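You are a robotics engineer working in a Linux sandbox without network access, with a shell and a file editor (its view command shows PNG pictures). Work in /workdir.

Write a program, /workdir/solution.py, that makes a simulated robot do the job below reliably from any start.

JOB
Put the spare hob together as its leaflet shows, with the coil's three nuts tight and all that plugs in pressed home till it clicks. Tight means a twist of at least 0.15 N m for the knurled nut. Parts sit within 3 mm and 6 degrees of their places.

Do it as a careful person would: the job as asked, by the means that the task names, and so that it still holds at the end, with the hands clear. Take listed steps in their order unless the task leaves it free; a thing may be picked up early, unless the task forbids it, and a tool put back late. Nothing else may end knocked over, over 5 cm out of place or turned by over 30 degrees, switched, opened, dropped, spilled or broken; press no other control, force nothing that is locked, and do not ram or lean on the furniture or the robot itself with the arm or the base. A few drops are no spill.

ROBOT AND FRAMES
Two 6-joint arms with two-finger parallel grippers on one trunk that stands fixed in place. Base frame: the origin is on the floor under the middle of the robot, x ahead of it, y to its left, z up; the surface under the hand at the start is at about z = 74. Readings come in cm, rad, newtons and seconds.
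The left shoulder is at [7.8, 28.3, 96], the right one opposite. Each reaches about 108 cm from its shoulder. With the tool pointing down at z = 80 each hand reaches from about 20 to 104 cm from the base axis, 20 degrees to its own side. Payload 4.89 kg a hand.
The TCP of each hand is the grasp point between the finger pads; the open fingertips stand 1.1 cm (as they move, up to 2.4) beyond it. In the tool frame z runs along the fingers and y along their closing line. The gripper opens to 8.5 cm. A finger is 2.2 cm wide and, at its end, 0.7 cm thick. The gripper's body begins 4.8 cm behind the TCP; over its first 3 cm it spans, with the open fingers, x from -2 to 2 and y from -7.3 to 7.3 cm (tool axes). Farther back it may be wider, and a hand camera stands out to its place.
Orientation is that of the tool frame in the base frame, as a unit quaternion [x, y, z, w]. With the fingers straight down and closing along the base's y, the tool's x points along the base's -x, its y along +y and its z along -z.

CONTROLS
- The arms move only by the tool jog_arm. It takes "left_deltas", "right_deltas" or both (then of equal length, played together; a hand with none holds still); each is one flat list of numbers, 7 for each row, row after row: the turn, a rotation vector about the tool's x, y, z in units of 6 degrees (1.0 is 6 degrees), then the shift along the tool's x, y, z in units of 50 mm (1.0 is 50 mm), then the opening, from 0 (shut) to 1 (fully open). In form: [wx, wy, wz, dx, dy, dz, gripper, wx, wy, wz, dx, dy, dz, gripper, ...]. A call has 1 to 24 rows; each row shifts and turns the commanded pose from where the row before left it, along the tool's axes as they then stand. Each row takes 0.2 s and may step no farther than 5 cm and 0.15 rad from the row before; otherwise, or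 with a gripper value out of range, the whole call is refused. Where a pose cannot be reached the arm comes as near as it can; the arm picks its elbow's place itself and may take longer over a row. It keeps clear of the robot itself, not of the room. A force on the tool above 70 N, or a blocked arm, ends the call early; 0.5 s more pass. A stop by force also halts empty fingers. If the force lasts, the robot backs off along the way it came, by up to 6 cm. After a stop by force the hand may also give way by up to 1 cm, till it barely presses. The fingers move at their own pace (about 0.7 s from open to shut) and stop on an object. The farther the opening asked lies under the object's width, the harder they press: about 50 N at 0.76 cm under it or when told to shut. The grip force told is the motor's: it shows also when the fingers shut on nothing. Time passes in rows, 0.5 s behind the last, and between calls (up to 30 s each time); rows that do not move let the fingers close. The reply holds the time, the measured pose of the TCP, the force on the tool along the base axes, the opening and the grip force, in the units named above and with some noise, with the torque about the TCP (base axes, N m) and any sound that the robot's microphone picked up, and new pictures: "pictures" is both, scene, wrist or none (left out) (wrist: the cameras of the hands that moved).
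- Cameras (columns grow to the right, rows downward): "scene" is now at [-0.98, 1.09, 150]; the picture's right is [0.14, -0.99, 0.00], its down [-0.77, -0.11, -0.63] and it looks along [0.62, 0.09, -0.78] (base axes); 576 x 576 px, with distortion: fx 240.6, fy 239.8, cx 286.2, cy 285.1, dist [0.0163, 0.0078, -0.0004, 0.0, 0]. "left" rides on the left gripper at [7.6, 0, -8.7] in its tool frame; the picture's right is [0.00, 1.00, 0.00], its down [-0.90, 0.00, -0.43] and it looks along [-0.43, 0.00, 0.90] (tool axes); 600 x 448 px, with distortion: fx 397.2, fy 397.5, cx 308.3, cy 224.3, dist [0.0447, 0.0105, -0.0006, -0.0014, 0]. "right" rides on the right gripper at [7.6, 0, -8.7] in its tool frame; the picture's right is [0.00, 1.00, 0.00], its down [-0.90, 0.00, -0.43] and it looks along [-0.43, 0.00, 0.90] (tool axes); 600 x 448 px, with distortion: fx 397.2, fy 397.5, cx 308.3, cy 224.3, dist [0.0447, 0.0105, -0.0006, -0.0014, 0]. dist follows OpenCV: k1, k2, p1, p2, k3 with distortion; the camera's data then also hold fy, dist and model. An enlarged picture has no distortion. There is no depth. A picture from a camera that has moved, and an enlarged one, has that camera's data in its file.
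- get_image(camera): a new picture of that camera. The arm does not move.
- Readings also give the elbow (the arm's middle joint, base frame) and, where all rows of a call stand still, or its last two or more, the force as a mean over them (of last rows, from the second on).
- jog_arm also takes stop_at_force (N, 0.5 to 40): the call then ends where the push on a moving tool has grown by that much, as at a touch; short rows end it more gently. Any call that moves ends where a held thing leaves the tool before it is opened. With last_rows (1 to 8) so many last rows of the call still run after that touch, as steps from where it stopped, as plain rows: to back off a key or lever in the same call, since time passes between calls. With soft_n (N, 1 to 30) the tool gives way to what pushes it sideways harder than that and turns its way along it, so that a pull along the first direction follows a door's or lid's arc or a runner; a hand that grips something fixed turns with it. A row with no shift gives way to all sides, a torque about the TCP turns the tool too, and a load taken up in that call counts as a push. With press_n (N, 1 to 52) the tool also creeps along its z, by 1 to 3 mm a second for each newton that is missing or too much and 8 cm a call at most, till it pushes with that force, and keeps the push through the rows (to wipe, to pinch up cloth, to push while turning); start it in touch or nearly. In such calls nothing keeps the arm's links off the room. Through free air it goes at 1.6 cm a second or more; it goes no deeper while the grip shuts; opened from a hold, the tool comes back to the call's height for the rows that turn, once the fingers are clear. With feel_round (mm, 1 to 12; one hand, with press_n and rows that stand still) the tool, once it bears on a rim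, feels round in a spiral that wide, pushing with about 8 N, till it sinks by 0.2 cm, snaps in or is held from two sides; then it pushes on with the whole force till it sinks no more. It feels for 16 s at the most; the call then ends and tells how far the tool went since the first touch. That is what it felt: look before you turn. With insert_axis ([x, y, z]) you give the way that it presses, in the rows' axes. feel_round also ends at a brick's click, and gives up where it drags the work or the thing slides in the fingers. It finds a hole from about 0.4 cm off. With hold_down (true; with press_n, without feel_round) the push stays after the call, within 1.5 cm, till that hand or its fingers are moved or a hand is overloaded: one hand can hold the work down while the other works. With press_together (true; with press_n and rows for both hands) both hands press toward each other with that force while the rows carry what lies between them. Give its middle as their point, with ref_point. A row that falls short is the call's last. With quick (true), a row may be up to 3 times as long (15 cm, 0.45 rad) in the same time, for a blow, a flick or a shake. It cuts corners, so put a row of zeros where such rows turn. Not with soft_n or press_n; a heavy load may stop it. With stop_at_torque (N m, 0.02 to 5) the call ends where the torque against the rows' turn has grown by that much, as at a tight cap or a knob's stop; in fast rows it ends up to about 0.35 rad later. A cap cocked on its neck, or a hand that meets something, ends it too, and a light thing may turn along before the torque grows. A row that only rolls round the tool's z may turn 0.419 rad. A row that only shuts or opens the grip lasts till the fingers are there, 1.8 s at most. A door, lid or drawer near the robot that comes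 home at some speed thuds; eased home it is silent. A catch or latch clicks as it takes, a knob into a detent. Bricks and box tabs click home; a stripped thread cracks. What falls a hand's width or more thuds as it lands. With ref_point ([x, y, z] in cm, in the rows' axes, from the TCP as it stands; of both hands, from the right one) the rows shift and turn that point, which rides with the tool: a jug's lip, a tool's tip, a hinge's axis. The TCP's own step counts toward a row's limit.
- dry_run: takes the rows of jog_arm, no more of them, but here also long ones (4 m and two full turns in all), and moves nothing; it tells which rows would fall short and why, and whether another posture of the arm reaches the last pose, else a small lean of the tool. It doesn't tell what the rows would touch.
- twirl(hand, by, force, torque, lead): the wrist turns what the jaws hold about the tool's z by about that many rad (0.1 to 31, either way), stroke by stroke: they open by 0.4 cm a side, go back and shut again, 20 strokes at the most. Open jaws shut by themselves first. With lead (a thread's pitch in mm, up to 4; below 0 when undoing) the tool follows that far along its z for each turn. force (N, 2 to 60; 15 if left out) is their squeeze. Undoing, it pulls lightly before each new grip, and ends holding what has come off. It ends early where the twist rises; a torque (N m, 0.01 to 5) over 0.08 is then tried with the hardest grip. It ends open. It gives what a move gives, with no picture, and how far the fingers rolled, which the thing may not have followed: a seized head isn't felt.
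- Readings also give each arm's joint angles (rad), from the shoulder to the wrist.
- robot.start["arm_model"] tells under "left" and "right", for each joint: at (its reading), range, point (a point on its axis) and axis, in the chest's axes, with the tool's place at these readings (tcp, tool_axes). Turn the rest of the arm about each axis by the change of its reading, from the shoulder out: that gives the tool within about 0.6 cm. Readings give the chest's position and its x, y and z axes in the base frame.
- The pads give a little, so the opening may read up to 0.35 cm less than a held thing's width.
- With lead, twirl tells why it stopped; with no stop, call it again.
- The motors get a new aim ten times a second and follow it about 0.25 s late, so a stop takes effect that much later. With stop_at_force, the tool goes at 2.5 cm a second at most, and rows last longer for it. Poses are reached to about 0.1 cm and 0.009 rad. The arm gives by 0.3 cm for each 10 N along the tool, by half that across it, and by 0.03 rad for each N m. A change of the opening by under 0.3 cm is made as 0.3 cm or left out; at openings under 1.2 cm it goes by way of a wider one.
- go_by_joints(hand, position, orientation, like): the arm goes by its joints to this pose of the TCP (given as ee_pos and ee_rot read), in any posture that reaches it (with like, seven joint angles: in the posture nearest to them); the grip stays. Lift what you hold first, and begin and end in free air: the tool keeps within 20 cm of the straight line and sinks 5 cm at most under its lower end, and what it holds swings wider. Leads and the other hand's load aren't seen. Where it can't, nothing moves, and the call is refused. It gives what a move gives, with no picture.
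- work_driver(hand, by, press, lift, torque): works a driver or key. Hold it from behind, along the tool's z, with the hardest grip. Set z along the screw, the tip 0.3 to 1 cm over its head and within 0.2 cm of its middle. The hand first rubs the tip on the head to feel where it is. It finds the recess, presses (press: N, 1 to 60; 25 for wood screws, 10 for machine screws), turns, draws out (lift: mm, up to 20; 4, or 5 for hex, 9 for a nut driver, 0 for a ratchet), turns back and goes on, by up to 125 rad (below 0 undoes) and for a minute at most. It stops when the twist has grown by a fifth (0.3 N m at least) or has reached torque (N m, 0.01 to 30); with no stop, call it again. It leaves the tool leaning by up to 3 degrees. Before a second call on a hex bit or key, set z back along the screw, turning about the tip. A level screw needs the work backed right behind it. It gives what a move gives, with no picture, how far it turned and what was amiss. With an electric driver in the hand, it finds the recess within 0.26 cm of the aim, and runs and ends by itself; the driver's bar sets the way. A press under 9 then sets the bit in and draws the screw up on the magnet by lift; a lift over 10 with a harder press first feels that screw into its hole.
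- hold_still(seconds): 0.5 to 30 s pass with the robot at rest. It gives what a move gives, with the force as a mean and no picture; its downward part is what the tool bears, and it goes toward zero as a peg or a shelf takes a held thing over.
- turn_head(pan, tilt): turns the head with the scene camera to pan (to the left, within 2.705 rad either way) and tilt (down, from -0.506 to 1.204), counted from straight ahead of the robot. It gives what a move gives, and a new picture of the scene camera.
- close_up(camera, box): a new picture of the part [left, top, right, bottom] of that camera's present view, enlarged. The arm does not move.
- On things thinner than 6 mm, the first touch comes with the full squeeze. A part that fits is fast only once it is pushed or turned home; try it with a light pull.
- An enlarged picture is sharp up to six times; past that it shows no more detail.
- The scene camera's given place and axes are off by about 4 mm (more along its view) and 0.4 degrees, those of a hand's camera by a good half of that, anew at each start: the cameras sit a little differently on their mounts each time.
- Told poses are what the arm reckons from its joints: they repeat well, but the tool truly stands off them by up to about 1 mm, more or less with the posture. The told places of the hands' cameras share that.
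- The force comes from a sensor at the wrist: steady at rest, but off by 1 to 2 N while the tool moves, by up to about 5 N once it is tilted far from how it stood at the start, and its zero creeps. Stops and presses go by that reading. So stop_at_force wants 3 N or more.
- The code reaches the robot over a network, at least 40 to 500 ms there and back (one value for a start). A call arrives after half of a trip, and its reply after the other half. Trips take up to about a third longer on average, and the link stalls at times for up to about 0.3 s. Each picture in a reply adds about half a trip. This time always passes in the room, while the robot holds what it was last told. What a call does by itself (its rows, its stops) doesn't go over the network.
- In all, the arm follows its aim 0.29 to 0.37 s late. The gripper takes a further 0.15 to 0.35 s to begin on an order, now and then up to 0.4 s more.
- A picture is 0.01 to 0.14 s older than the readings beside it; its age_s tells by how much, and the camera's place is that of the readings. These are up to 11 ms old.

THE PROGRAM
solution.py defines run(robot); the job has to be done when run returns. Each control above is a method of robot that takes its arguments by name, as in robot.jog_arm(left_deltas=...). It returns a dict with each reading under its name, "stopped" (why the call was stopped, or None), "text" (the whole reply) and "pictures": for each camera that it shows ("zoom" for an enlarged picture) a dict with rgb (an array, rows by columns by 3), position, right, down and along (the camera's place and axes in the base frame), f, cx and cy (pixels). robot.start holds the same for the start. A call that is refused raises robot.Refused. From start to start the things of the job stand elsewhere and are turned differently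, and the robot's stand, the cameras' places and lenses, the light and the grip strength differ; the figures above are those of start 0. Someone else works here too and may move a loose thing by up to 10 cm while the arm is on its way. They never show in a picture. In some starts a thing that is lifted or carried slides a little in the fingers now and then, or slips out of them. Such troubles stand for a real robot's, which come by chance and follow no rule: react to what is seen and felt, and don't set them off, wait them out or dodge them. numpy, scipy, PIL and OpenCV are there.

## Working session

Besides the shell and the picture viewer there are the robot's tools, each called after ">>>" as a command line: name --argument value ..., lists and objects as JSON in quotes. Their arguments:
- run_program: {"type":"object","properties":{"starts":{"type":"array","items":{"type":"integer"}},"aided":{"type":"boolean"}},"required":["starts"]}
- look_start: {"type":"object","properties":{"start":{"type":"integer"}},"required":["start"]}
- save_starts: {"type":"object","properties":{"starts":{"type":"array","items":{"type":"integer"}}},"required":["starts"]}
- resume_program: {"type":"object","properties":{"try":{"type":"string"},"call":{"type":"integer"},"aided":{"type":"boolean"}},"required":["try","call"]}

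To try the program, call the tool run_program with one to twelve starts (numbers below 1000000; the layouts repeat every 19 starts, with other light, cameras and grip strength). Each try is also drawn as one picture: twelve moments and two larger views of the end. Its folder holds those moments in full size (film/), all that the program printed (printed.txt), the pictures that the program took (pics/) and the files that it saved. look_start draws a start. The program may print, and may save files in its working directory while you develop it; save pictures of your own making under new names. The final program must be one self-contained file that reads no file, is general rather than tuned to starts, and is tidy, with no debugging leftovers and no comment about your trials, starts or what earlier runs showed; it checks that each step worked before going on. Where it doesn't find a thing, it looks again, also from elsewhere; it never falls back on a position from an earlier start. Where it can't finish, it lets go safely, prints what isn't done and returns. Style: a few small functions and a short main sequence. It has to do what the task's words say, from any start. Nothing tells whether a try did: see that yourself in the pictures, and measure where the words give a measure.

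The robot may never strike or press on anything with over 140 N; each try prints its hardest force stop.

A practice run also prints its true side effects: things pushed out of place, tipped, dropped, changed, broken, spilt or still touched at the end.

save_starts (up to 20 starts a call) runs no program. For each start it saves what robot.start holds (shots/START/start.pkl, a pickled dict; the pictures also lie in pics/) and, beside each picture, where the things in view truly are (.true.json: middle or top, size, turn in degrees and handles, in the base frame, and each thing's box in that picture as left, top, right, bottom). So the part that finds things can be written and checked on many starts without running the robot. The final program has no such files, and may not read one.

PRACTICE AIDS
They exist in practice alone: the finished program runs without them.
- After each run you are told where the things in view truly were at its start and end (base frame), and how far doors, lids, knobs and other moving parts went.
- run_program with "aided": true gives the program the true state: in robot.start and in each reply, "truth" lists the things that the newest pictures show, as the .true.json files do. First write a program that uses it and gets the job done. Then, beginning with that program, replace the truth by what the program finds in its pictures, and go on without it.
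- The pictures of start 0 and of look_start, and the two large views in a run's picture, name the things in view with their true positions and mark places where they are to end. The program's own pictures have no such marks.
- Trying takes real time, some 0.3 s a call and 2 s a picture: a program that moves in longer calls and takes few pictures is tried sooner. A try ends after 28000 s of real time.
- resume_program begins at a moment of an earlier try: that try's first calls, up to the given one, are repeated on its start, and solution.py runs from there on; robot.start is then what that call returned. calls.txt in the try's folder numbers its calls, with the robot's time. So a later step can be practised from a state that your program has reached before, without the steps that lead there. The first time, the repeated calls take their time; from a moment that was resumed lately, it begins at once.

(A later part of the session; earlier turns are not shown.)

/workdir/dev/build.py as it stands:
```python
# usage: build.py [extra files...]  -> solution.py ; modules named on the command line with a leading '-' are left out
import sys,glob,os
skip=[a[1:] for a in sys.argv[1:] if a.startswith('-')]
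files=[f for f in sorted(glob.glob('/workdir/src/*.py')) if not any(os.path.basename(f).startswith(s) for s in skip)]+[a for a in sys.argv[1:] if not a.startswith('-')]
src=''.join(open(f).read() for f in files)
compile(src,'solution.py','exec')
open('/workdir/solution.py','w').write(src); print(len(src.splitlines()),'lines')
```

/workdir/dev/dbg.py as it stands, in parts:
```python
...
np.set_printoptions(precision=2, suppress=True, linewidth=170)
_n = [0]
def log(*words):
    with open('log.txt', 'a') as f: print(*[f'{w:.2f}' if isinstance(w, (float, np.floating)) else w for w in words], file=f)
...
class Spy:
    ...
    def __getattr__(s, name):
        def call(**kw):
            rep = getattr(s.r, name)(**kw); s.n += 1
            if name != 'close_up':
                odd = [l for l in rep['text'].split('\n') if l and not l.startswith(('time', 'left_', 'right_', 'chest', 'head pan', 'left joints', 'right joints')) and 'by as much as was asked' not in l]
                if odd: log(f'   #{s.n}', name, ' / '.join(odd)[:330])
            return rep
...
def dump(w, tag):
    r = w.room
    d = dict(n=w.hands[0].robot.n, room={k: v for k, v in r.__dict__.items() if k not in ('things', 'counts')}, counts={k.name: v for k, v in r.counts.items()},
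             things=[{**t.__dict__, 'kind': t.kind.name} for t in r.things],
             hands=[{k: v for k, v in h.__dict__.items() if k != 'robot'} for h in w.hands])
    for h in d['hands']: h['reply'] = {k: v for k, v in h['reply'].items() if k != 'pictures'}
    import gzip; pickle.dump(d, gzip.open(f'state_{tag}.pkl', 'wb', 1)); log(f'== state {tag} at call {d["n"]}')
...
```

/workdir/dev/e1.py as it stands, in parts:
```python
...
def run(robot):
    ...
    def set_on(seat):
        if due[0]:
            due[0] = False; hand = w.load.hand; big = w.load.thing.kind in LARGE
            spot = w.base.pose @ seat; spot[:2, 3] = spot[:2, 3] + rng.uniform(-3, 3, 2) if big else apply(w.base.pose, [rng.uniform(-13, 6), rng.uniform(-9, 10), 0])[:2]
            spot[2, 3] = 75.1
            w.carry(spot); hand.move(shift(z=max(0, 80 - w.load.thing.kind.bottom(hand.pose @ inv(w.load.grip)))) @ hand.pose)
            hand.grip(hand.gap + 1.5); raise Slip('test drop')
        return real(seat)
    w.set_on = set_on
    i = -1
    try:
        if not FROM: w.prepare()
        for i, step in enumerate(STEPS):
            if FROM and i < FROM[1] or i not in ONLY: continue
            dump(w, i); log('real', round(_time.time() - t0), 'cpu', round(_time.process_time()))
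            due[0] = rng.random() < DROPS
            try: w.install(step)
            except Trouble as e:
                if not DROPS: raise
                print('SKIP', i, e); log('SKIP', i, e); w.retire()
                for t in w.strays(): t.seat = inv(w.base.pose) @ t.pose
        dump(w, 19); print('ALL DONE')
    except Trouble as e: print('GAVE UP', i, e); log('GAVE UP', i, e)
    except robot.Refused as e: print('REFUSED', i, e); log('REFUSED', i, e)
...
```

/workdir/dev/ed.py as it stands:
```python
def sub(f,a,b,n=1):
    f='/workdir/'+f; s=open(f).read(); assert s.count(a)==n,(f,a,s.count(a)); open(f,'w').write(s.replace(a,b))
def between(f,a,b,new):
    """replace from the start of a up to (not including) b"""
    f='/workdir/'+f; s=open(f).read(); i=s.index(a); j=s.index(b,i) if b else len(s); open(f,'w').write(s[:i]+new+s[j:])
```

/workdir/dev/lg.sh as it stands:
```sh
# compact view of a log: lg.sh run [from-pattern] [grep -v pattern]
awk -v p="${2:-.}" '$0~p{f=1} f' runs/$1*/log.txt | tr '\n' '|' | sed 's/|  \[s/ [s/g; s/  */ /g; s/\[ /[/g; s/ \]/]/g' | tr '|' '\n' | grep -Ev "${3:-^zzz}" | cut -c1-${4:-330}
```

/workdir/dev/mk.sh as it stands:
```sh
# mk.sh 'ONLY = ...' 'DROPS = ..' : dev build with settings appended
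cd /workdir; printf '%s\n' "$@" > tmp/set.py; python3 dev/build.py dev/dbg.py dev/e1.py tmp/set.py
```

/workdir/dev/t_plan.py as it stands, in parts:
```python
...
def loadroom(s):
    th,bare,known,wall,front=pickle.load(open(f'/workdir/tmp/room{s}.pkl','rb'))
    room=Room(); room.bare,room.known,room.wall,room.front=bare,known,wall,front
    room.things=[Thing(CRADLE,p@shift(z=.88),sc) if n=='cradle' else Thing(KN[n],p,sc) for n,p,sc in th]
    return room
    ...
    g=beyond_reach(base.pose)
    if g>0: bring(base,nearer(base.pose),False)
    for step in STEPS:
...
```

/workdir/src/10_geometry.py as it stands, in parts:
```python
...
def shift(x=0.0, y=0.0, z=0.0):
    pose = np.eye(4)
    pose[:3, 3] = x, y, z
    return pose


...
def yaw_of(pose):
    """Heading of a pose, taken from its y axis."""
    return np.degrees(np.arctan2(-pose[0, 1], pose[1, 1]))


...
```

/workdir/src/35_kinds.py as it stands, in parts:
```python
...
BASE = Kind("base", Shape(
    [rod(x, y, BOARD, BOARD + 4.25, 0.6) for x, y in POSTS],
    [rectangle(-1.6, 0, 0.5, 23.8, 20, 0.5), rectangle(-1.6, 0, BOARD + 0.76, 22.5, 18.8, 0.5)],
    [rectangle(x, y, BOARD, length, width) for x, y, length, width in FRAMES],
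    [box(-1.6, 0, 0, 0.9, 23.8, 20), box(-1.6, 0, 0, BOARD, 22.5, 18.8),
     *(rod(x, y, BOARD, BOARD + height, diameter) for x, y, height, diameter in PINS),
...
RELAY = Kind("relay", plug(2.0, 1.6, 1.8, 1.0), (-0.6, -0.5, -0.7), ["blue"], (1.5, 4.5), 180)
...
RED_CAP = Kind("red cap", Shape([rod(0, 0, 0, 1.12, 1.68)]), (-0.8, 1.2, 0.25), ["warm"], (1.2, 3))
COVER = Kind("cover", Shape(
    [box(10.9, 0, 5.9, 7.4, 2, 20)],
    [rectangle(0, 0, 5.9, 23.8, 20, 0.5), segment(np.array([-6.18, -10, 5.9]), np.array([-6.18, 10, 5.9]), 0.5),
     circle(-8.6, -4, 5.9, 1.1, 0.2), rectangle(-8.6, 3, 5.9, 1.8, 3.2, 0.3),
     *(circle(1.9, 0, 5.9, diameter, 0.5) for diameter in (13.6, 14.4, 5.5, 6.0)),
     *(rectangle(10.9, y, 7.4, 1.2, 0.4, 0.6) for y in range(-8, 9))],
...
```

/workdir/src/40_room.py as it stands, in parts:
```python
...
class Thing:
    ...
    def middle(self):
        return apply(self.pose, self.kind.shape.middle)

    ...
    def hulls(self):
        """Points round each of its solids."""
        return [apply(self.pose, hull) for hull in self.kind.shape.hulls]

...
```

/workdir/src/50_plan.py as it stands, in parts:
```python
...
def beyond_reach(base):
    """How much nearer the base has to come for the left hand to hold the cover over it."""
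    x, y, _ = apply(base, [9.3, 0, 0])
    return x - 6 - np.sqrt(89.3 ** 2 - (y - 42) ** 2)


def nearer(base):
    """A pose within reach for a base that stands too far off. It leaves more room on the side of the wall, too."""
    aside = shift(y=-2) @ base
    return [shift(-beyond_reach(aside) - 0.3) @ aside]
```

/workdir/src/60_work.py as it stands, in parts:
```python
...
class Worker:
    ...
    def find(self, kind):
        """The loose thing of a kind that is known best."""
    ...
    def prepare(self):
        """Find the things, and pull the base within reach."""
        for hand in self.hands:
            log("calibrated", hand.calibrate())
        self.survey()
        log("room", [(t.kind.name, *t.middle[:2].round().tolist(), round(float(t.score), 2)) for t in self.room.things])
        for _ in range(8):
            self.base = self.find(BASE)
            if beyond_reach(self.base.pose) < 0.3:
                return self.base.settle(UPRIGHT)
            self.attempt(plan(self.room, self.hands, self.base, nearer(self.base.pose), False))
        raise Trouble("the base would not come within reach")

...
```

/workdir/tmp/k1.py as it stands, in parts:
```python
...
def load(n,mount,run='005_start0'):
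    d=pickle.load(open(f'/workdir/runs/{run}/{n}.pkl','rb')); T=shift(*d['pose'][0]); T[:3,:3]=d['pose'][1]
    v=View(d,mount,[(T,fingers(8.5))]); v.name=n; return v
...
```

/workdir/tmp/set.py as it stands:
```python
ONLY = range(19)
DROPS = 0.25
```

```bash
cd /workdir && cat > tmp/g.py <<'EOF'
import json,glob
for s in range(19):
    th={}
    for f in glob.glob(f'/workdir/shots/{s}/pics/*.true.json'):
        d=json.load(open(f)); d=d if isinstance(d,list) else d.get('things',d)
        for t in d: th[t['name']]=t
    if s==0: print(list(th)); print(th[list(th)[0]])
    print(s,[(n,[round(v) for v in t.get('middle',t.get('top'))[:2]],t.get('turn')) for n,t in th.items() if 'base' in n or 'cover' in n])
EOF
python3 tmp/g.py | cut -c1-300; python3 - <<'EOF'
exec(open('/workdir/dev/t_plan.py').read().split("if __name__")[0])
for s in (9,15,18):
    room=loadroom(s); print(s,[(t.kind.name,t.middle[:2].round(1).tolist(),round(yaw_of(t.pose))) for t in room.things if t.kind in (BASE,COVER,RELAY)])
EOF
```

```text
['fan', 'heat sink', 'copper choke', 'copper coil', 'white spacer', 'glass-topped cover', 'black capacitor', 'blue relay', 'yellow filter', 'fuse', 'control board', 'knurled nut']
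{'name': 'fan', 'centre': [67.8, -12.7, 74.7], 'size': [5.0, 5.0, 1.5], 'yaw': 96.0, 'tilt': 0, 'foot_top_z': [74.0, 75.5]}
9 [('base', [81.9, 13.4], 0), ('relay', [99.9, 4.6], 156), ('cover', [88.1, 43.0], 17)]
15 [('base', [82.0, 18.4], 0), ('relay', [74.0, 33.4], 72), ('cover', [86.1, 48.7], -1)]
18 [('base', [86.9, 13.3], 0), ('relay', [66.3, 19.6], 164), ('cover', [94.4, 39.3], 84)]Traceback (most recent call last):
  File "/workdir/tmp/g.py", line 8, in <module>
    print(s,[(n,[round(v) for v in t.get('middle',t.get('top'))[:2]],t.get('turn')) for n,t in th.items() if 'base' in n or 'cover' in n])
                                   ~~~~~~~~~~~~~~~~~~~~~~~~~~~~^^^^
TypeError: 'NoneType' object is not subscriptable
```

```bash
cd /workdir && cat > tmp/e.py <<'EOF'
import sys; sys.path.insert(0,'/workdir/dev')
from ed import *
between('src/50_plan.py','def nearer(base)',None,'''def nearer(base, cover):
    """A pose within reach for a base that stands too far off, with room beside it to turn the cover."""
    gap = np.vstack(cover.hulls())[:, 1].min() - np.vstack(base.hulls())[:, 1].max()
    aside = shift(y=np.clip(gap - 5.5, -3, 0)) @ base.pose
    return [shift(-beyond_reach(aside) - 0.3) @ aside]
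''')
sub('src/60_work.py',"nearer(self.base.pose)","nearer(self.base, self.find(COVER))")
sub('dev/t_plan.py',"nearer(base.pose)","nearer(base,next(t for t in room.things if t.kind is COVER))")
EOF
python3 tmp/e.py; python3 dev/t_plan.py 18 15 9 | cut -c1-600;  bash dev/mk.sh 'ONLY = range(19)' 'DROPS = 0.25'
```

```text
18 2s L>rela(56,8) L>baseD(80,11) L>chok(56,16)15/15 L>fan(56,16)15/15 L>filt(55,16)15/15 L>filt!(56,16)45/45 L>capa!(56,8)45/45 R>capa!(56,8)30/60 L>cont(56,8)50/50 L=fuse!30/30 R=spac L>coil(57,0)35/35 L>nut!(58,8)15/15 L>cove!HOOK(94,37,84)40/40 L>coveD(94,38,150)18/18 R=knob
15 3s L>baseD(83,18) L=chok! L>filt!(54,16)45/45 R>capa!(54,16)45/45 L>capa!(56,8)45/45 L>cont(54,6) L>cont(56,8)50/50 L>coveD(86,48,-15)9/9 L>cove(90,46,-105)10/10 L=fuse!30/30 R>spac(56,8)15/15 L>coil(55,8)25/25 R>nut(54,8)15/15 R=nut R>red (54,8)15/15
9 2s L>baseD(81,13) L=chok! R>fan(54,6)15/15 L>filt!(54,4)45/45 L>rela!(54,4)30/30 R>capa!(56,2)45/45 R>capa!(56,2)45/45 L>cont(56,2)40/60 L>coveD(90,36,-15)18/18 L=fuse!30/30 R=spac L>coil(55,2)25/25 L>nut(54,4)15/15 R=nut L>coveD(84,38,-15)9/9
1715 lines
```

```bash
cd /workdir && cat > tmp/e.py <<'EOF'
import sys; sys.path.insert(0,'/workdir/dev')
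from ed import *
sub('dev/dbg.py',"            if name != 'close_up':\n","            if rep.get('truth'): TRUTH.append(rep['truth']); del TRUTH[:-3]\n            if name != 'close_up':\n")
sub('dev/dbg.py',"_n = [0]\n","_n = [0]; TRUTH = []\n")
sub('dev/e1.py',"    w.set_on = set_on\n","""    w.set_on = set_on
    spot = w.room.spot
    def told_spot(views, kind, pose):
        word = kind.name.split()[-1] if kind is not RED_CAP else 'sensor'
        log('TRUTH', {(t['name'], *t['centre'], t.get('yaw'), t.get('tilt')) for ts in TRUTH for t in ts if word in t['name']})
        return spot(views, kind, pose)
    w.room.spot = told_spot
""")
sub('dev/dbg.py',"if k not in ('things', 'counts')","if k not in ('things', 'counts', 'spot')")
EOF
python3 tmp/e.py; bash dev/mk.sh 'ONLY = range(19)' 'DROPS = 0.25'
```

```text
1722 lines
```

>>> run_program --starts '[32,33,34,35,36,56]' --aided true

```text
start 32: the program ran to its end; ended at 2374 s after 962 calls; force stops 0; side effects: none; picture: runs/021_start32/film.png
truly, at the start (base frame, cm): fan middle [88.2, -25.7, 74.7], turned -103.0 degrees; heat sink middle [56.0, -23.6, 75.2], turned -33.0 degrees; copper choke middle [52.1, -9.6, 74.7], turned 160.0 degrees; copper coil middle [87.0, -10.4, 74.9], turned -100.0 degrees; white spacer middle [60.6, 12.0, 75.4], turned 37.0 degrees; white spacer middle [54.2, 0.0, 75.4], turned -68.0 degrees; white spacer middle [60.7, -2.8, 75.4], turned -166.0 degrees; glass-topped cover middle [81.4, 42.6, 77.7], turned -20.0 degrees; black capacitor middle [60.5, 19.1, 74.8], turned -53.0 degrees; black capacitor middle [74.1, -23.5, 74.8], turned 81.0 degrees; blue relay middle [67.4, -31.6, 74.9], turned -10.0 degrees; yellow filter middle [75.2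, -5.3, 74.6], turned -84.0 degrees; fuse middle [65.8, 47.8, 75.2], turned -90.0 degrees; control board middle [48.9, 30.4, 75.2], turned -163.0 degrees; knurled nut middle [68.1, -4.0, 74.7], turned -171.0 degrees; knurled nut middle [93.9, 10.6, 74.7], turned -177.0 degrees
truly, at the end (base frame, cm): glass-topped cover middle [76.9, 13.3, 78.6], turned -90.0 degrees; black capacitor middle [72.7, 7.7, 75.9], turned -15.0 degrees; yellow filter middle [47.7, 10.2, 74.6], turned -76.0 degrees; fuse middle [65.8, 47.8, 75.2], turned -90.0 degrees; control board middle [68.4, 13.3, 78.6], turned -91.0 degrees; hob knob middle [68.3, 9.3, 81.7], turned 135.0 degrees
Trying again: the heat sink is not where it was.
Trying again: something slipped out of the left hand.
SKIP 3 the hands cannot get the filter to its place
Trying again: test drop.
SKIP 6 the hands cannot get the capacitor to its place
Trying again: the control board has twisted in the fingers.
SKIP 8 the hands cannot get the fuse in its cradle to its place
Trying again: test drop.
Trying again: the spacer is not where it was.
Trying again: test drop.
SKIP 11 the hands cannot get the spacer to its place
Trying again: something slipped out of the left hand.
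Trying again: something slipped out of the left hand.
Trying again: the coil does not sit right.
Trying again: the coil does not sit right.
Trying again: test drop.
Trying again: the cover is not where it was.
Trying again: something slipped out of the left hand.
Trying again: something slipped out of the left hand.
ALL DONE

start 33: the simulator could not run this start; take another

start 34: the program ran to its end; ended at 2536 s after 1093 calls; force stops 0; side effects: none; picture: runs/021_start34/film.png
truly, at the start (base frame, cm): fan middle [79.0, -8.1, 74.7], turned 80.0 degrees; heat sink middle [79.3, 2.6, 75.2], turned -83.0 degrees; copper choke middle [70.7, -11.7, 74.7], turned -108.0 degrees; copper coil middle [94.5, -3.2, 74.9], turned -87.0 degrees; white spacer middle [64.9, 15.4, 75.4], turned 60.0 degrees; white spacer middle [61.8, -10.8, 75.4], turned 138.0 degrees; glass-topped cover middle [86.0, 48.7, 77.7], turned -91.0 degrees; black capacitor middle [55.2, 5.0, 74.8], turned 122.0 degrees; black capacitor middle [77.8, -23.1, 74.8], turned 13.0 degrees; blue relay middle [74.0, 33.3, 74.9], turned 72.0 degrees; yellow filter middle [64.4, -16.0, 74.6], turned -73.0 degrees; fuse middle [70.8, 52.8, 75.2], turned -90.0 degrees; control board middle [55.5, 50.6, 75.2], turned 136.0 degrees; knurled nut middle [67.2, -21.5, 74.7], turned -110.0 degrees; knurled nut middle [83.2, -14.8, 74.7], turned -118.0 degrees; hob knob middle [66.1, -1.1, 74.9], turned 144.0 degrees
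truly, at the end (base frame, cm): heat sink middle [89.9, 12.9, 76.3], turned -90.0 degrees; copper coil middle [84.4, 18.4, 78.7], turned -89.0 degrees; white spacer middle [78.8, 10.8, 76.5], turned 63.0 degrees; glass-topped cover middle [81.0, 18.4, 78.6], turned -90.0 degrees; blue relay middle [86.6, 18.5, 76.0], turned 90.0 degrees; fuse middle [78.0, 18.3, 76.6], turned -90.0 degrees; control board middle [72.4, 18.4, 78.6], turned -89.0 degrees; hob knob middle [72.5, 14.4, 81.7], turned 142.0 degrees
Trying again: test drop.
Trying again: test drop.
Trying again: test drop.
Trying again: something slipped out of the left hand.
Trying again: the control board has twisted in the fingers.
Trying again: test drop.
Trying again: something slipped out of the left hand.
Trying again: the hand does not hold the nut.
Trying again: something slipped out of the left hand.
Trying again: there is no free way for the right hand.
Trying again: test drop.
ALL DONE

start 35: the program ran to its end; ended at 4026 s after 1597 calls; force stops 19, the hardest at 84 N; side effects: none; picture: runs/021_start35/film.png
truly, at the start (base frame, cm): fan middle [92.9, -18.1, 74.7], turned 28.0 degrees; heat sink middle [60.8, -12.6, 75.2], turned 175.0 degrees; copper choke middle [66.0, -6.6, 74.7], turned 151.0 degrees; copper coil middle [77.2, -9.1, 74.9], turned -92.0 degrees; white spacer middle [89.3, -27.0, 75.4], turned 178.0 degrees; white spacer middle [64.8, -21.3, 75.4], turned -93.0 degrees; white spacer middle [68.1, -35.5, 75.4], turned -149.0 degrees; glass-topped cover middle [70.2, 37.7, 77.7], turned 178.0 degrees; black capacitor middle [51.4, 21.5, 74.8], turned 59.0 degrees; black capacitor middle [52.6, -14.9, 74.8], turned -24.0 degrees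; blue relay middle [83.4, 17.8, 74.9], turned 157.0 degrees; yellow filter middle [75.4, -21.2, 74.6], turned 3.0 degrees; fuse middle [55.8, 47.8, 75.2], turned -90.0 degrees; control board middle [45.9, 5.0, 75.2], turned -14.0 degrees; knurled nut middle [60.6, -23.5, 74.7], turned 40.0 degrees; knurled nut middle [70.2, -30.8, 74.7], turned -166.0 degrees
truly, at the end (base frame, cm): glass-topped cover middle [67.2, 13.3, 78.6], turned -90.0 degrees; blue relay middle [73.0, 13.3, 76.1], turned 90.0 degrees; fuse middle [74.8, 28.1, 74.3], turned 171.0 degrees; control board middle [58.7, 13.4, 78.6], turned -90.0 degrees; hob knob middle [58.7, 9.4, 81.7], turned -154.0 degrees; red fibre washer middle [55.0, -45.7, 74.4], turned -90.0 degrees; red fibre washer middle [55.0, -40.2, 74.4], turned -90.0 degrees; mill drawer middle [58.2, -53.2, 75.9], turned -90.0 degrees; small thumb nut middle [61.0, -45.7, 74.7], turned -90.0 degrees; small thumb nut middle [61.0, -40.2, 74.7], turned -90.0 degrees
Trying again: test drop.
SKIP 1 the heat sink is nowhere to be seen
Trying again: the filter does not go on.
Trying again: the filter does not go on.
Trying again: the filter does not go on.
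Trying again: the left hand was held up on its way (stopped in row 6 (left hand): the force on the tool passed its limit at 70 N (the readings are from after the stop); the commanded pose is now the measured one).
Trying again: the filter does not go on.
Trying again: the filter does not go on.
Trying again: the filter does not go on.
Trying again: the filter does not go on.
Trying again: the filter does not go on.
Trying again: the filter does not sit right.
Trying again: the fingers met something at the filter.
SKIP 3 the filter would not go to its place
Trying again: the relay does not go on.
Trying again: test drop.
SKIP 8 the hands cannot get the fuse to its place
Trying again: test drop.
Trying again: test drop.
Trying again: the cover is not where it was.
Trying again: test drop.
ALL DONE

start 36: the program ran to its end; ended at 3862 s after 1673 calls; force stops 0; side effects: none; picture: runs/021_start36/film.png
truly, at the start (base frame, cm): fan middle [98.1, -7.1, 74.7], turned 84.0 degrees; heat sink middle [52.7, -7.7, 75.2], turned 100.0 degrees; copper choke middle [47.1, 20.1, 74.7], turned 19.0 degrees; copper coil middle [83.6, 6.1, 74.9], turned -91.0 degrees; white spacer middle [62.6, 8.6, 75.4], turned 1.0 degrees; white spacer middle [72.3, 14.4, 75.4], turned -141.0 degrees; white spacer middle [59.0, 7.4, 75.4], turned -57.0 degrees; glass-topped cover middle [78.5, 57.7, 77.7], turned -172.0 degrees; black capacitor middle [65.7, 1.0, 74.8], turned -178.0 degrees; black capacitor middle [77.6, -6.8, 74.8], turned 94.0 degrees; blue relay middle [63.5, -4.0, 74.9], turned -52.0 degrees; yellow filter middle [61.3, -12.7, 74.6], turned -155.0 degrees; fuse middle [60.8, 62.8, 75.2], turned -90.0 degrees; control board middle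 [47.4, 49.7, 75.2], turned 68.0 degrees; knurled nut middle [73.1, -11.8, 74.7], turned 7.0 degrees; knurled nut middle [58.1, 1.3, 74.7], turned -12.0 degrees
truly, at the end (base frame, cm): heat sink middle [72.0, 18.0, 76.1], turned 78.0 degrees; copper choke middle [75.7, 36.0, 75.8], turned -38.0 degrees; copper coil middle [76.4, 29.8, 78.7], turned -101.0 degrees; white spacer middle [82.8, 28.5, 76.5], turned -9.0 degrees; white spacer middle [72.2, 38.2, 76.5], turned 149.0 degrees; glass-topped cover middle [73.1, 30.6, 79.4], turned -101.0 degrees; black capacitor middle [65.7, 1.0, 74.8], turned -178.0 degrees; fuse middle [70.1, 30.9, 76.5], turned -101.0 degrees; control board middle [64.6, 32.0, 78.6], turned -101.0 degrees; knurled nut middle [72.3, 38.2, 79.0], turned -139.0 degrees; hob knob middle [61.8, 14.2, 74.9], turned 118.0 degrees; mill drawer middle [63.2, -38.2, 75.9], turned -90.0 degrees; red fibre washer middle [60.0, -30.7, 74.4], turned -90.0 degrees
Trying again: the hand does not hold the choke.
Trying again: test drop.
SKIP 1 the hands cannot get the heat sink to its place
Trying again: test drop.
Trying again: test drop.
Trying again: something slipped out of the left hand.
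SKIP 5 the hands cannot get the capacitor to its place
Trying again: something slipped out of the left hand.
Trying again: test drop.
Trying again: test drop.
SKIP 15 the hands cannot get the nut to its place
Trying again: test drop.
Trying again: the red cap is not where it was.
Trying again: the red cap is not where it was.
Trying again: the hand does not hold the red cap.
SKIP 16 the hands cannot get the red cap to its place
Trying again: the knob does not go on.
Trying again: the knob does not go on.
Trying again: the knob does not go on.
Trying again: the knob does not go on.
Trying again: the knob does not go on.
Trying again: the knob does not go on.
Trying again: the knob does not go on.
Trying again: the knob does not go on.
Trying again: the knob does not go on.
Trying again: the knob does not go on.
Trying again: the knob does not go on.
Trying again: the knob does not go on.
Trying again: the knob does not go on.
Trying again: the knob has twisted in the fingers.
SKIP 18 the knob would not go to its place
ALL DONE

start 56: the program ran to its end; ended at 2395 s after 1045 calls; force stops 1, the hardest at 76 N; side effects: none; picture: runs/021_start56/film.png
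truly, at the start (base frame, cm): fan middle [81.5, -16.1, 74.7], turned -9.0 degrees; heat sink middle [71.4, -4.3, 75.2], turned 50.0 degrees; copper choke middle [74.4, -25.3, 74.7], turned 132.0 degrees; copper coil middle [94.9, -13.3, 74.9], turned -102.0 degrees; white spacer middle [61.6, -10.2, 75.4], turned 146.0 degrees; white spacer middle [63.4, -25.3, 75.4], turned -125.0 degrees; white spacer middle [93.5, -28.0, 75.4], turned -9.0 degrees; glass-topped cover middle [94.3, 39.3, 77.7], turned -5.0 degrees; black capacitor middle [81.9, -28.3, 74.8], turned 165.0 degrees; black capacitor middle [59.7, -4.4, 74.8], turned -76.0 degrees; blue relay middle [66.4, 19.5, 74.9], turned 163.0 degrees; yellow filter middle [75.7, -19.9, 74.6], turned -89.0 degrees; fuse middle [75.8, 47.8, 75.2], turned -90.0 degrees; control board middle [67.5, 40.9, 75.2], turned 86.0 degrees; knurled nut middle [65.5, 6.2, 74.7], turned -110.0 degrees; knurled nut middle [64.4, 13.0, 74.7], turned -32.0 degrees
truly, at the end (base frame, cm): 
Trying again: test drop.
Trying again: something slipped out of the left hand.
Trying again: something slipped out of the left hand.
Trying again: something slipped out of the left hand.
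Trying again: test drop.
Trying again: test drop.
SKIP 11 the hands cannot get the spacer to its place
Trying again: the coil does not sit right.
Trying again: the coil does not sit right.
Trying again: the coil is not where it was.
Trying again: something slipped out of the left hand.
Trying again: something slipped out of the left hand.
Trying again: the nut is not where it was.
SKIP 14 the hands cannot get the nut to its place
SKIP 15 the hands cannot get the nut to its place
Trying again: test drop.
SKIP 16 the hands cannot get the red cap to its place
Trying again: the cover is not where it was.
Trying again: the cover is not where it was.
Trying again: test drop.
ALL DONE
```

```bash
cd /workdir; for r in 021_start32 021_start34; do echo "=== $r"; bash dev/lg.sh $r . zzz 260 | grep -E "TROUBLE|TRUTH|spotted|SKIP|HUNT" | sed 's/np.float64//g'; done
```

```text
=== 021_start32
TROUBLE the heat sink is not where it was [55.76 -23.75 82.36]
TROUBLE something slipped out of the left hand [60.7 11.21 81.02]
HUNT filter [60.77 11.27 78.97]
TRUTH {('yellow filter', 47.7, 10.2, 74.6, -76.0, 90)}
spotted [(0.0, 65.8, 13.2, 74.5, 0.7), (0.0, 65.9, 13.7, 74.8, 0.7), (0.0, 65.7, 15.0, 74.7, 0.7), (0.0, 65.8, 14.9, 74.4, 0.7)] [s029] [s030] [s031]
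HUNT filter [74.2 24.71 78.97]
TRUTH {('yellow filter', 47.7, 10.2, 74.6, -76.0, 90)}
spotted [(0.0, 71.8, 23.3, 74.3, 0.7), (0.0, 71.6, 23.0, 74.7, 0.8), (0.0, 71.5, 23.0, 74.1, 0.8), (0.0, 69.9, 23.7, 76.4, 0.9)] [s032] [s033] [s034]
HUNT filter [60.77 30.27 78.97]
TRUTH {('yellow filter', 47.7, 10.2, 74.6, -76.0, 90)}
spotted [(0.0, 68.6, 23.3, 74.9, 0.5), (0.0, 68.5, 23.2, 75.4, 0.9), (0.0, 67.9, 24.1, 76.2, 0.4), (0.0, 67.2, 23.6, 76.0, 0.5)] [s035] [s036] [s037]
HUNT filter [47.33 24.71 78.97]
TRUTH {('yellow filter', 47.7, 10.2, 74.6, -76.0, 90)}
spotted [(0.0, 53.0, 28.6, 75.9, 1.0), (0.0, 46.1, 26.6, 76.0, 0.9), (0.0, 46.2, 26.6, 75.5, 0.8), (0.0, 53.1, 28.8, 76.0, 0.7)] [s038] [s039] [s040]
HUNT filter [41.77 11.27 78.97]
TRUTH {('yellow filter', 47.7, 10.2, 74.6, -76.0, 90)}
spotted [(0.64, 47.8, 10.3, 74.3, 0.2), (0.63, 47.7, 10.3, 74.3, -0.0), (0.61, 47.7, 10.2, 74.6, 0.1), (0.0, 33.9, 1.1, 74.6, 0.5)] [s041] [s042] [s043]
SKIP 3 the hands cannot get the filter to its place
TROUBLE test drop [74.72 10.01 83.37]
HUNT capacitor [74.74 10.07 81.11]
TRUTH {('black capacitor', 78.0, 7.2, 76.2, 90.0, 0), ('black capacitor', 72.8, 7.8, 75.9, -15.0, 90)}
spotted [(0.68, 74.0, 12.5, 75.3, 0.8), (0.68, 74.1, 13.2, 76.4, 0.7), (0.66, 74.0, 12.5, 75.7, 1.0), (0.65, 74.1, 13.6, 75.7, 0.8)] [s063] [s064] [s065]
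SKIP 6 the hands cannot get the capacitor to its place
TROUBLE the control board has twisted in the fingers [68.43 16.26 82.3]
SKIP 8 the hands cannot get the fuse in its cradle to its place
TROUBLE test drop [81.82 15.21 83.74]
HUNT spacer [81.82 15.26 81.42]
TRUTH {('white spacer', 54.2, 0.0, 75.4, -68.0, 0), ('white spacer', 81.9, 15.2, 76.5, -157.0, 0), ('white spacer', 60.6, 12.0, 75.4, 37.0, 0)}
spotted [(0.67, 85.3, 7.9, 78.0, 0.5), (0.56, 81.7, 15.2, 76.7, 1.0), (0.51, 82.1, 15.0, 76.5, 1.0), (0.49, 84.6, 18.7, 76.8, 0.4)] [s079] [s080] [s081]
TROUBLE the spacer is not where it was [85.21 6.31 85.25]
HUNT spacer [85.28 7.95 78.03]
TRUTH {('white spacer', 54.2, 0.0, 75.4, -68.0, 0), ('white spacer', 81.9, 15.2, 76.5, -157.0, 0), ('white spacer', 60.6, 12.0, 75.4, 37.0, 0)}
spotted [(0.61, 81.7, 15.1, 76.6, 1.0), (0.57, 85.7, 5.3, 75.5, 0.0), (0.55, 81.7, 15.0, 76.7, 1.0), (0.53, 85.7, 8.6, 77.9, 0.1)] [s083] [s084] [s085]
TROUBLE test drop [71.2 13.16 83.69]
HUNT spacer [71.18 13.2 81.33]
TRUTH {('white spacer', 86.9, 13.2, 76.5, -74.0, 0), ('white spacer', 71.2, 13.1, 76.5, 38.0, 0), ('white spacer', 74.8, 20.8, 76.5, 160.0, 0)}
spotted [(0.56, 74.7, 20.7, 77.1, 1.0), (0.54, 71.8, 13.1, 76.4, 0.9), (0.5, 71.3, 12.8, 77.3, 1.0), (0.49, 71.2, 13.0, 78.3, 0.9)] [s102] [s103] [s104]
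SKIP 11 the hands cannot get the spacer to its place
TROUBLE something slipped out of the left hand [57.68 21.51 83.62]
HUNT coil [58.6 21.54 81.64]
TRUTH {('copper coil', 53.2, 23.6, 74.9, -89.0, 0)}
spotted [(0.55, 53.0, 23.4, 75.1, 1.0), (0.54, 53.1, 23.5, 74.9, 1.0), (0.53, 53.0, 23.4, 75.2, 1.0), (0.41, 53.3, 24.5, 74.2, 1.0)] [s109] [s110] [s111]
TROUBLE something slipped out of the left hand [52.1 23.6 78.6]
HUNT coil [53.05 23.71 76.59]
TRUTH {('copper coil', 53.2, 23.7, 74.9, -89.0, 0)}
spotted [(0.59, 53.0, 23.7, 75.0, 1.0), (0.53, 53.1, 23.7, 74.8, 1.0), (0.52, 52.9, 23.5, 75.2, 1.0), (0.4, 52.7, 23.7, 76.7, 1.0)] [s114] [s115] [s116]
TROUBLE the coil does not sit right [79.46 13.14 84.76]
HUNT coil [80.37 13.22 78.94]
TRUTH {('copper coil', 80.4, 13.2, 78.6, -90.0, 4)}
spotted [(0.57, 80.2, 13.1, 78.7, 1.0), (0.52, 80.1, 13.0, 78.8, 1.0), (0.45, 80.3, 13.6, 77.1, 1.0), (0.4, 80.1, 13.0, 79.1, 1.0)] [s123] [s124] [s125]
TROUBLE the coil does not sit right [79.41 13.29 84.68]
HUNT coil [80.26 13.26 78.94]
TRUTH {('copper coil', 80.4, 13.2, 78.6, -90.0, 4)}
spotted [(0.58, 80.2, 13.2, 78.8, 1.0), (0.53, 80.1, 13.1, 78.7, 1.0), (0.47, 80.2, 13.1, 79.0, 1.0), (0.4, 79.7, 13.5, 80.3, 1.0)] [s132] [s133] [s134]
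TROUBLE test drop [82.08 13.77 83.61]
HUNT nut [82.14 13.84 81.3]
TRUTH {('knurled nut', 93.9, 10.6, 74.7, -177.0, 0), ('knurled nut', 81.5, 13.7, 79.2, -151.0, 45)}
spotted [(0.6, 81.3, 13.6, 79.4, 0.7), (0.59, 81.4, 13.5, 79.5, -0.6), (0.53, 81.2, 13.6, 79.8, 0.6), (0.0, 87.2, 8.0, 75.5, 0.1)] [s137] [s138] [s139]
TROUBLE the cover is not where it was [84.59 50.94 86.38]
TROUBLE something slipped out of the left hand [92.14 42.71 83.43]
TROUBLE something slipped out of the left hand [92.57 40.55 83.42]
=== 021_start34
TROUBLE test drop [80.53 9.84 83.16]
HUNT choke [80.58 9.87 81.35]
TRUTH {('copper choke', 79.5, 7.0, 74.7, 45.0, 0)}
spotted [(0.79, 79.5, 7.0, 75.1, 1.0), (0.73, 79.5, 6.9, 75.1, 1.0), (0.57, 79.5, 7.0, 74.9, 1.0), (0.0, 80.9, 3.6, 73.8, -0.0)] [s004] [s005] [s006]
TROUBLE test drop [88.47 23.96 83.02]
HUNT fan [88.44 23.98 80.78]
TRUTH {('fan', 88.0, 23.7, 76.5, 91.0, 15)}
spotted [(0.88, 88.0, 23.7, 76.7, 1.0), (0.88, 88.0, 23.7, 76.7, 1.0), (0.87, 88.0, 23.7, 76.7, 1.0), (0.74, 88.0, 23.7, 76.6, 0.9)] [s023] [s024] [s025]
TROUBLE test drop [88.01 17.58 82.88]
HUNT filter [88.06 17.6 80.88]
TRUTH {('yellow filter', 87.9, 17.6, 75.9, -91.0, 0)}
spotted [(0.9, 87.9, 17.6, 76.2, 1.0), (0.69, 87.9, 17.4, 76.6, 1.0), (0.66, 87.9, 17.5, 76.4, 0.9), (0.0, 85.7, 12.6, 75.5, 0.1)] [s038] [s039] [s040]
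TROUBLE something slipped out of the left hand [62.08 11.24 83.34]
HUNT control board [59.09 11.06 81.48]
TRUTH {('control board', 57.7, 9.1, 77.4, 162.0, 0)}
spotted [(0.44, 57.7, 9.2, 77.3, 1.0), (0.4, 57.8, 10.2, 77.4, 0.9), (0.39, 57.7, 9.2, 74.8, 1.0), (0.36, 69.6, 14.7, 76.7, 1.0)] [s067] [s068] [s069]
HUNT control board [78.09 11.06 81.48]
TRUTH {('control board', 57.7, 9.1, 77.4, 162.0, 0)}
spotted [(0.45, 85.5, 11.9, 75.3, 0.0), (0.4, 84.0, 11.3, 75.1, 0.3), (0.39, 84.8, 11.9, 75.5, -0.0), (0.38, 67.8, 18.6, 74.8, 0.2)] [s070] [s071] [s072]
HUNT control board [72.53 24.49 81.48]
TRUTH {('control board', 57.7, 9.1, 77.4, 162.0, 0)}
spotted [(0.38, 72.3, 18.4, 75.5, -0.0), (0.36, 82.5, 26.3, 76.1, 0.0), (0.33, 70.5, 17.5, 77.1, 1.0), (0.33, 76.9, 25.7, 75.3, 0.0)] [s073] [s074] [s075]
HUNT control board [59.09 30.06 81.48]
TRUTH {('control board', 57.7, 9.1, 77.4, 162.0, 0)}
spotted [(0.36, 67.1, 20.8, 74.6, -0.3), (0.35, 66.7, 21.1, 75.5, -0.3), (0.34, 69.3, 21.0, 78.0, 0.5), (0.33, 66.7, 22.1, 75.3, -0.3)] [s076] [s077] [s078]
HUNT control board [45.66 24.49 81.48]
TRUTH {('control board', 57.7, 9.1, 77.4, 162.0, 0)}
spotted [(0.4, 37.4, 34.8, 74.6, 0.3), (0.34, 37.5, 34.7, 74.7, 0.3), (0.34, 37.9, 19.6, 77.1, 1.0), (0.33, 36.4, 14.9, 75.3, -0.5)] [s079] [s080] [s081]
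HUNT control board [45.66 -2.38 81.48]
TRUTH {('control board', 57.7, 9.1, 77.4, 162.0, 0)}
spotted [(0.37, 37.4, 3.2, 74.7, 0.3), (0.35, 37.4, -10.8, 74.9, 0.5), (0.34, 37.9, -8.2, 77.0, 1.0), (0.33, 38.4, -11.7, 74.6, -0.5)] [s082] [s083] [s084]
HUNT control board [59.09 -7.94 81.48]
TRUTH {('control board', 57.7, 9.1, 77.4, 162.0, 0)}
spotted [(0.23, 65.6, -2.6, 74.5, -0.2), (0.2, 65.1, 0.4, 77.0, -0.2), (0.2, 64.9, -2.0, 75.6, -0.2), (0.19, 67.0, 1.6, 76.5, 0.2)] [s085] [s086] [s087]
HUNT control board [72.53 -2.38 81.48]
TRUTH {('control board', 57.7, 9.1, 77.4, 162.0, 0)}
spotted [(0.34, 76.6, 7.6, 80.7, 1.0), (0.33, 81.9, 7.9, 78.7, -0.0), (0.32, 76.2, 7.7, 80.8, 1.0), (0.32, 76.3, 7.5, 78.6, 1.0)] [s088] [s089] [s090]
TROUBLE the control board has twisted in the fingers [72.58 21.38 82.24]
TROUBLE test drop [85.22 17.43 83.55]
HUNT coil [86.06 17.47 81.57]
TRUTH {('copper coil', 85.9, 17.5, 79.1, -90.0, 16)}
spotted [(0.83, 85.7, 17.5, 79.4, 1.0), (0.83, 85.7, 17.5, 79.4, 1.0), (0.65, 85.7, 17.5, 79.4, 1.0), (0.51, 86.0, 17.4, 77.9, 1.0)] [s131] [s132] [s133]
TROUBLE something slipped out of the left hand [70.72 -2.98 80.86]
HUNT nut [70.69 -2.93 78.52]
TRUTH {('knurled nut', 83.2, -14.8, 74.7, -118.0, 0), ('knurled nut', 69.4, -8.8, 74.7, -109.0, 0)}
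spotted [(0.88, 69.4, -8.7, 75.2, 1.0), (0.87, 69.4, -8.7, 75.2, 1.0), (0.86, 69.4, -8.7, 75.2, 1.0), (0.0, 66.7, 0.4, 74.4, -0.9)] [s142] [s143] [s144]
TROUBLE the hand does not hold the nut [69.3 -8.96 77.82]
TROUBLE something slipped out of the left hand [69.62 -8.59 78.81]
HUNT nut [69.65 -8.6 76.39]
TRUTH {('knurled nut', 83.2, -14.8, 74.7, -118.0, 0), ('knurled nut', 69.5, -8.6, 74.7, -109.0, 0)}
spotted [(0.86, 69.4, -8.6, 75.1, 1.0), (0.86, 69.4, -8.6, 75.1, -1.0), (0.85, 69.4, -8.6, 75.1, 1.0), (0.0, 66.5, 0.3, 74.1, -0.7)] [s148] [s149] [s150]
TROUBLE there is no free way for the right hand [83.15 -14.78 78.72]
TROUBLE test drop [90.86 16.67 91.46]
HUNT cover [80.01 16.6 89.61]
TRUTH {('glass-topped cover', 80.3, 15.4, 80.9, -90.0, 15)}
spotted [(0.84, 80.2, 14.7, 83.8, 1.0), (0.55, 80.2, 14.6, 84.0, 1.0), (0.37, 80.3, 14.8, 82.4, 0.9), (0.35, 79.8, 14.7, 84.1, 0.9)] [s175] [s176] [s177]
```

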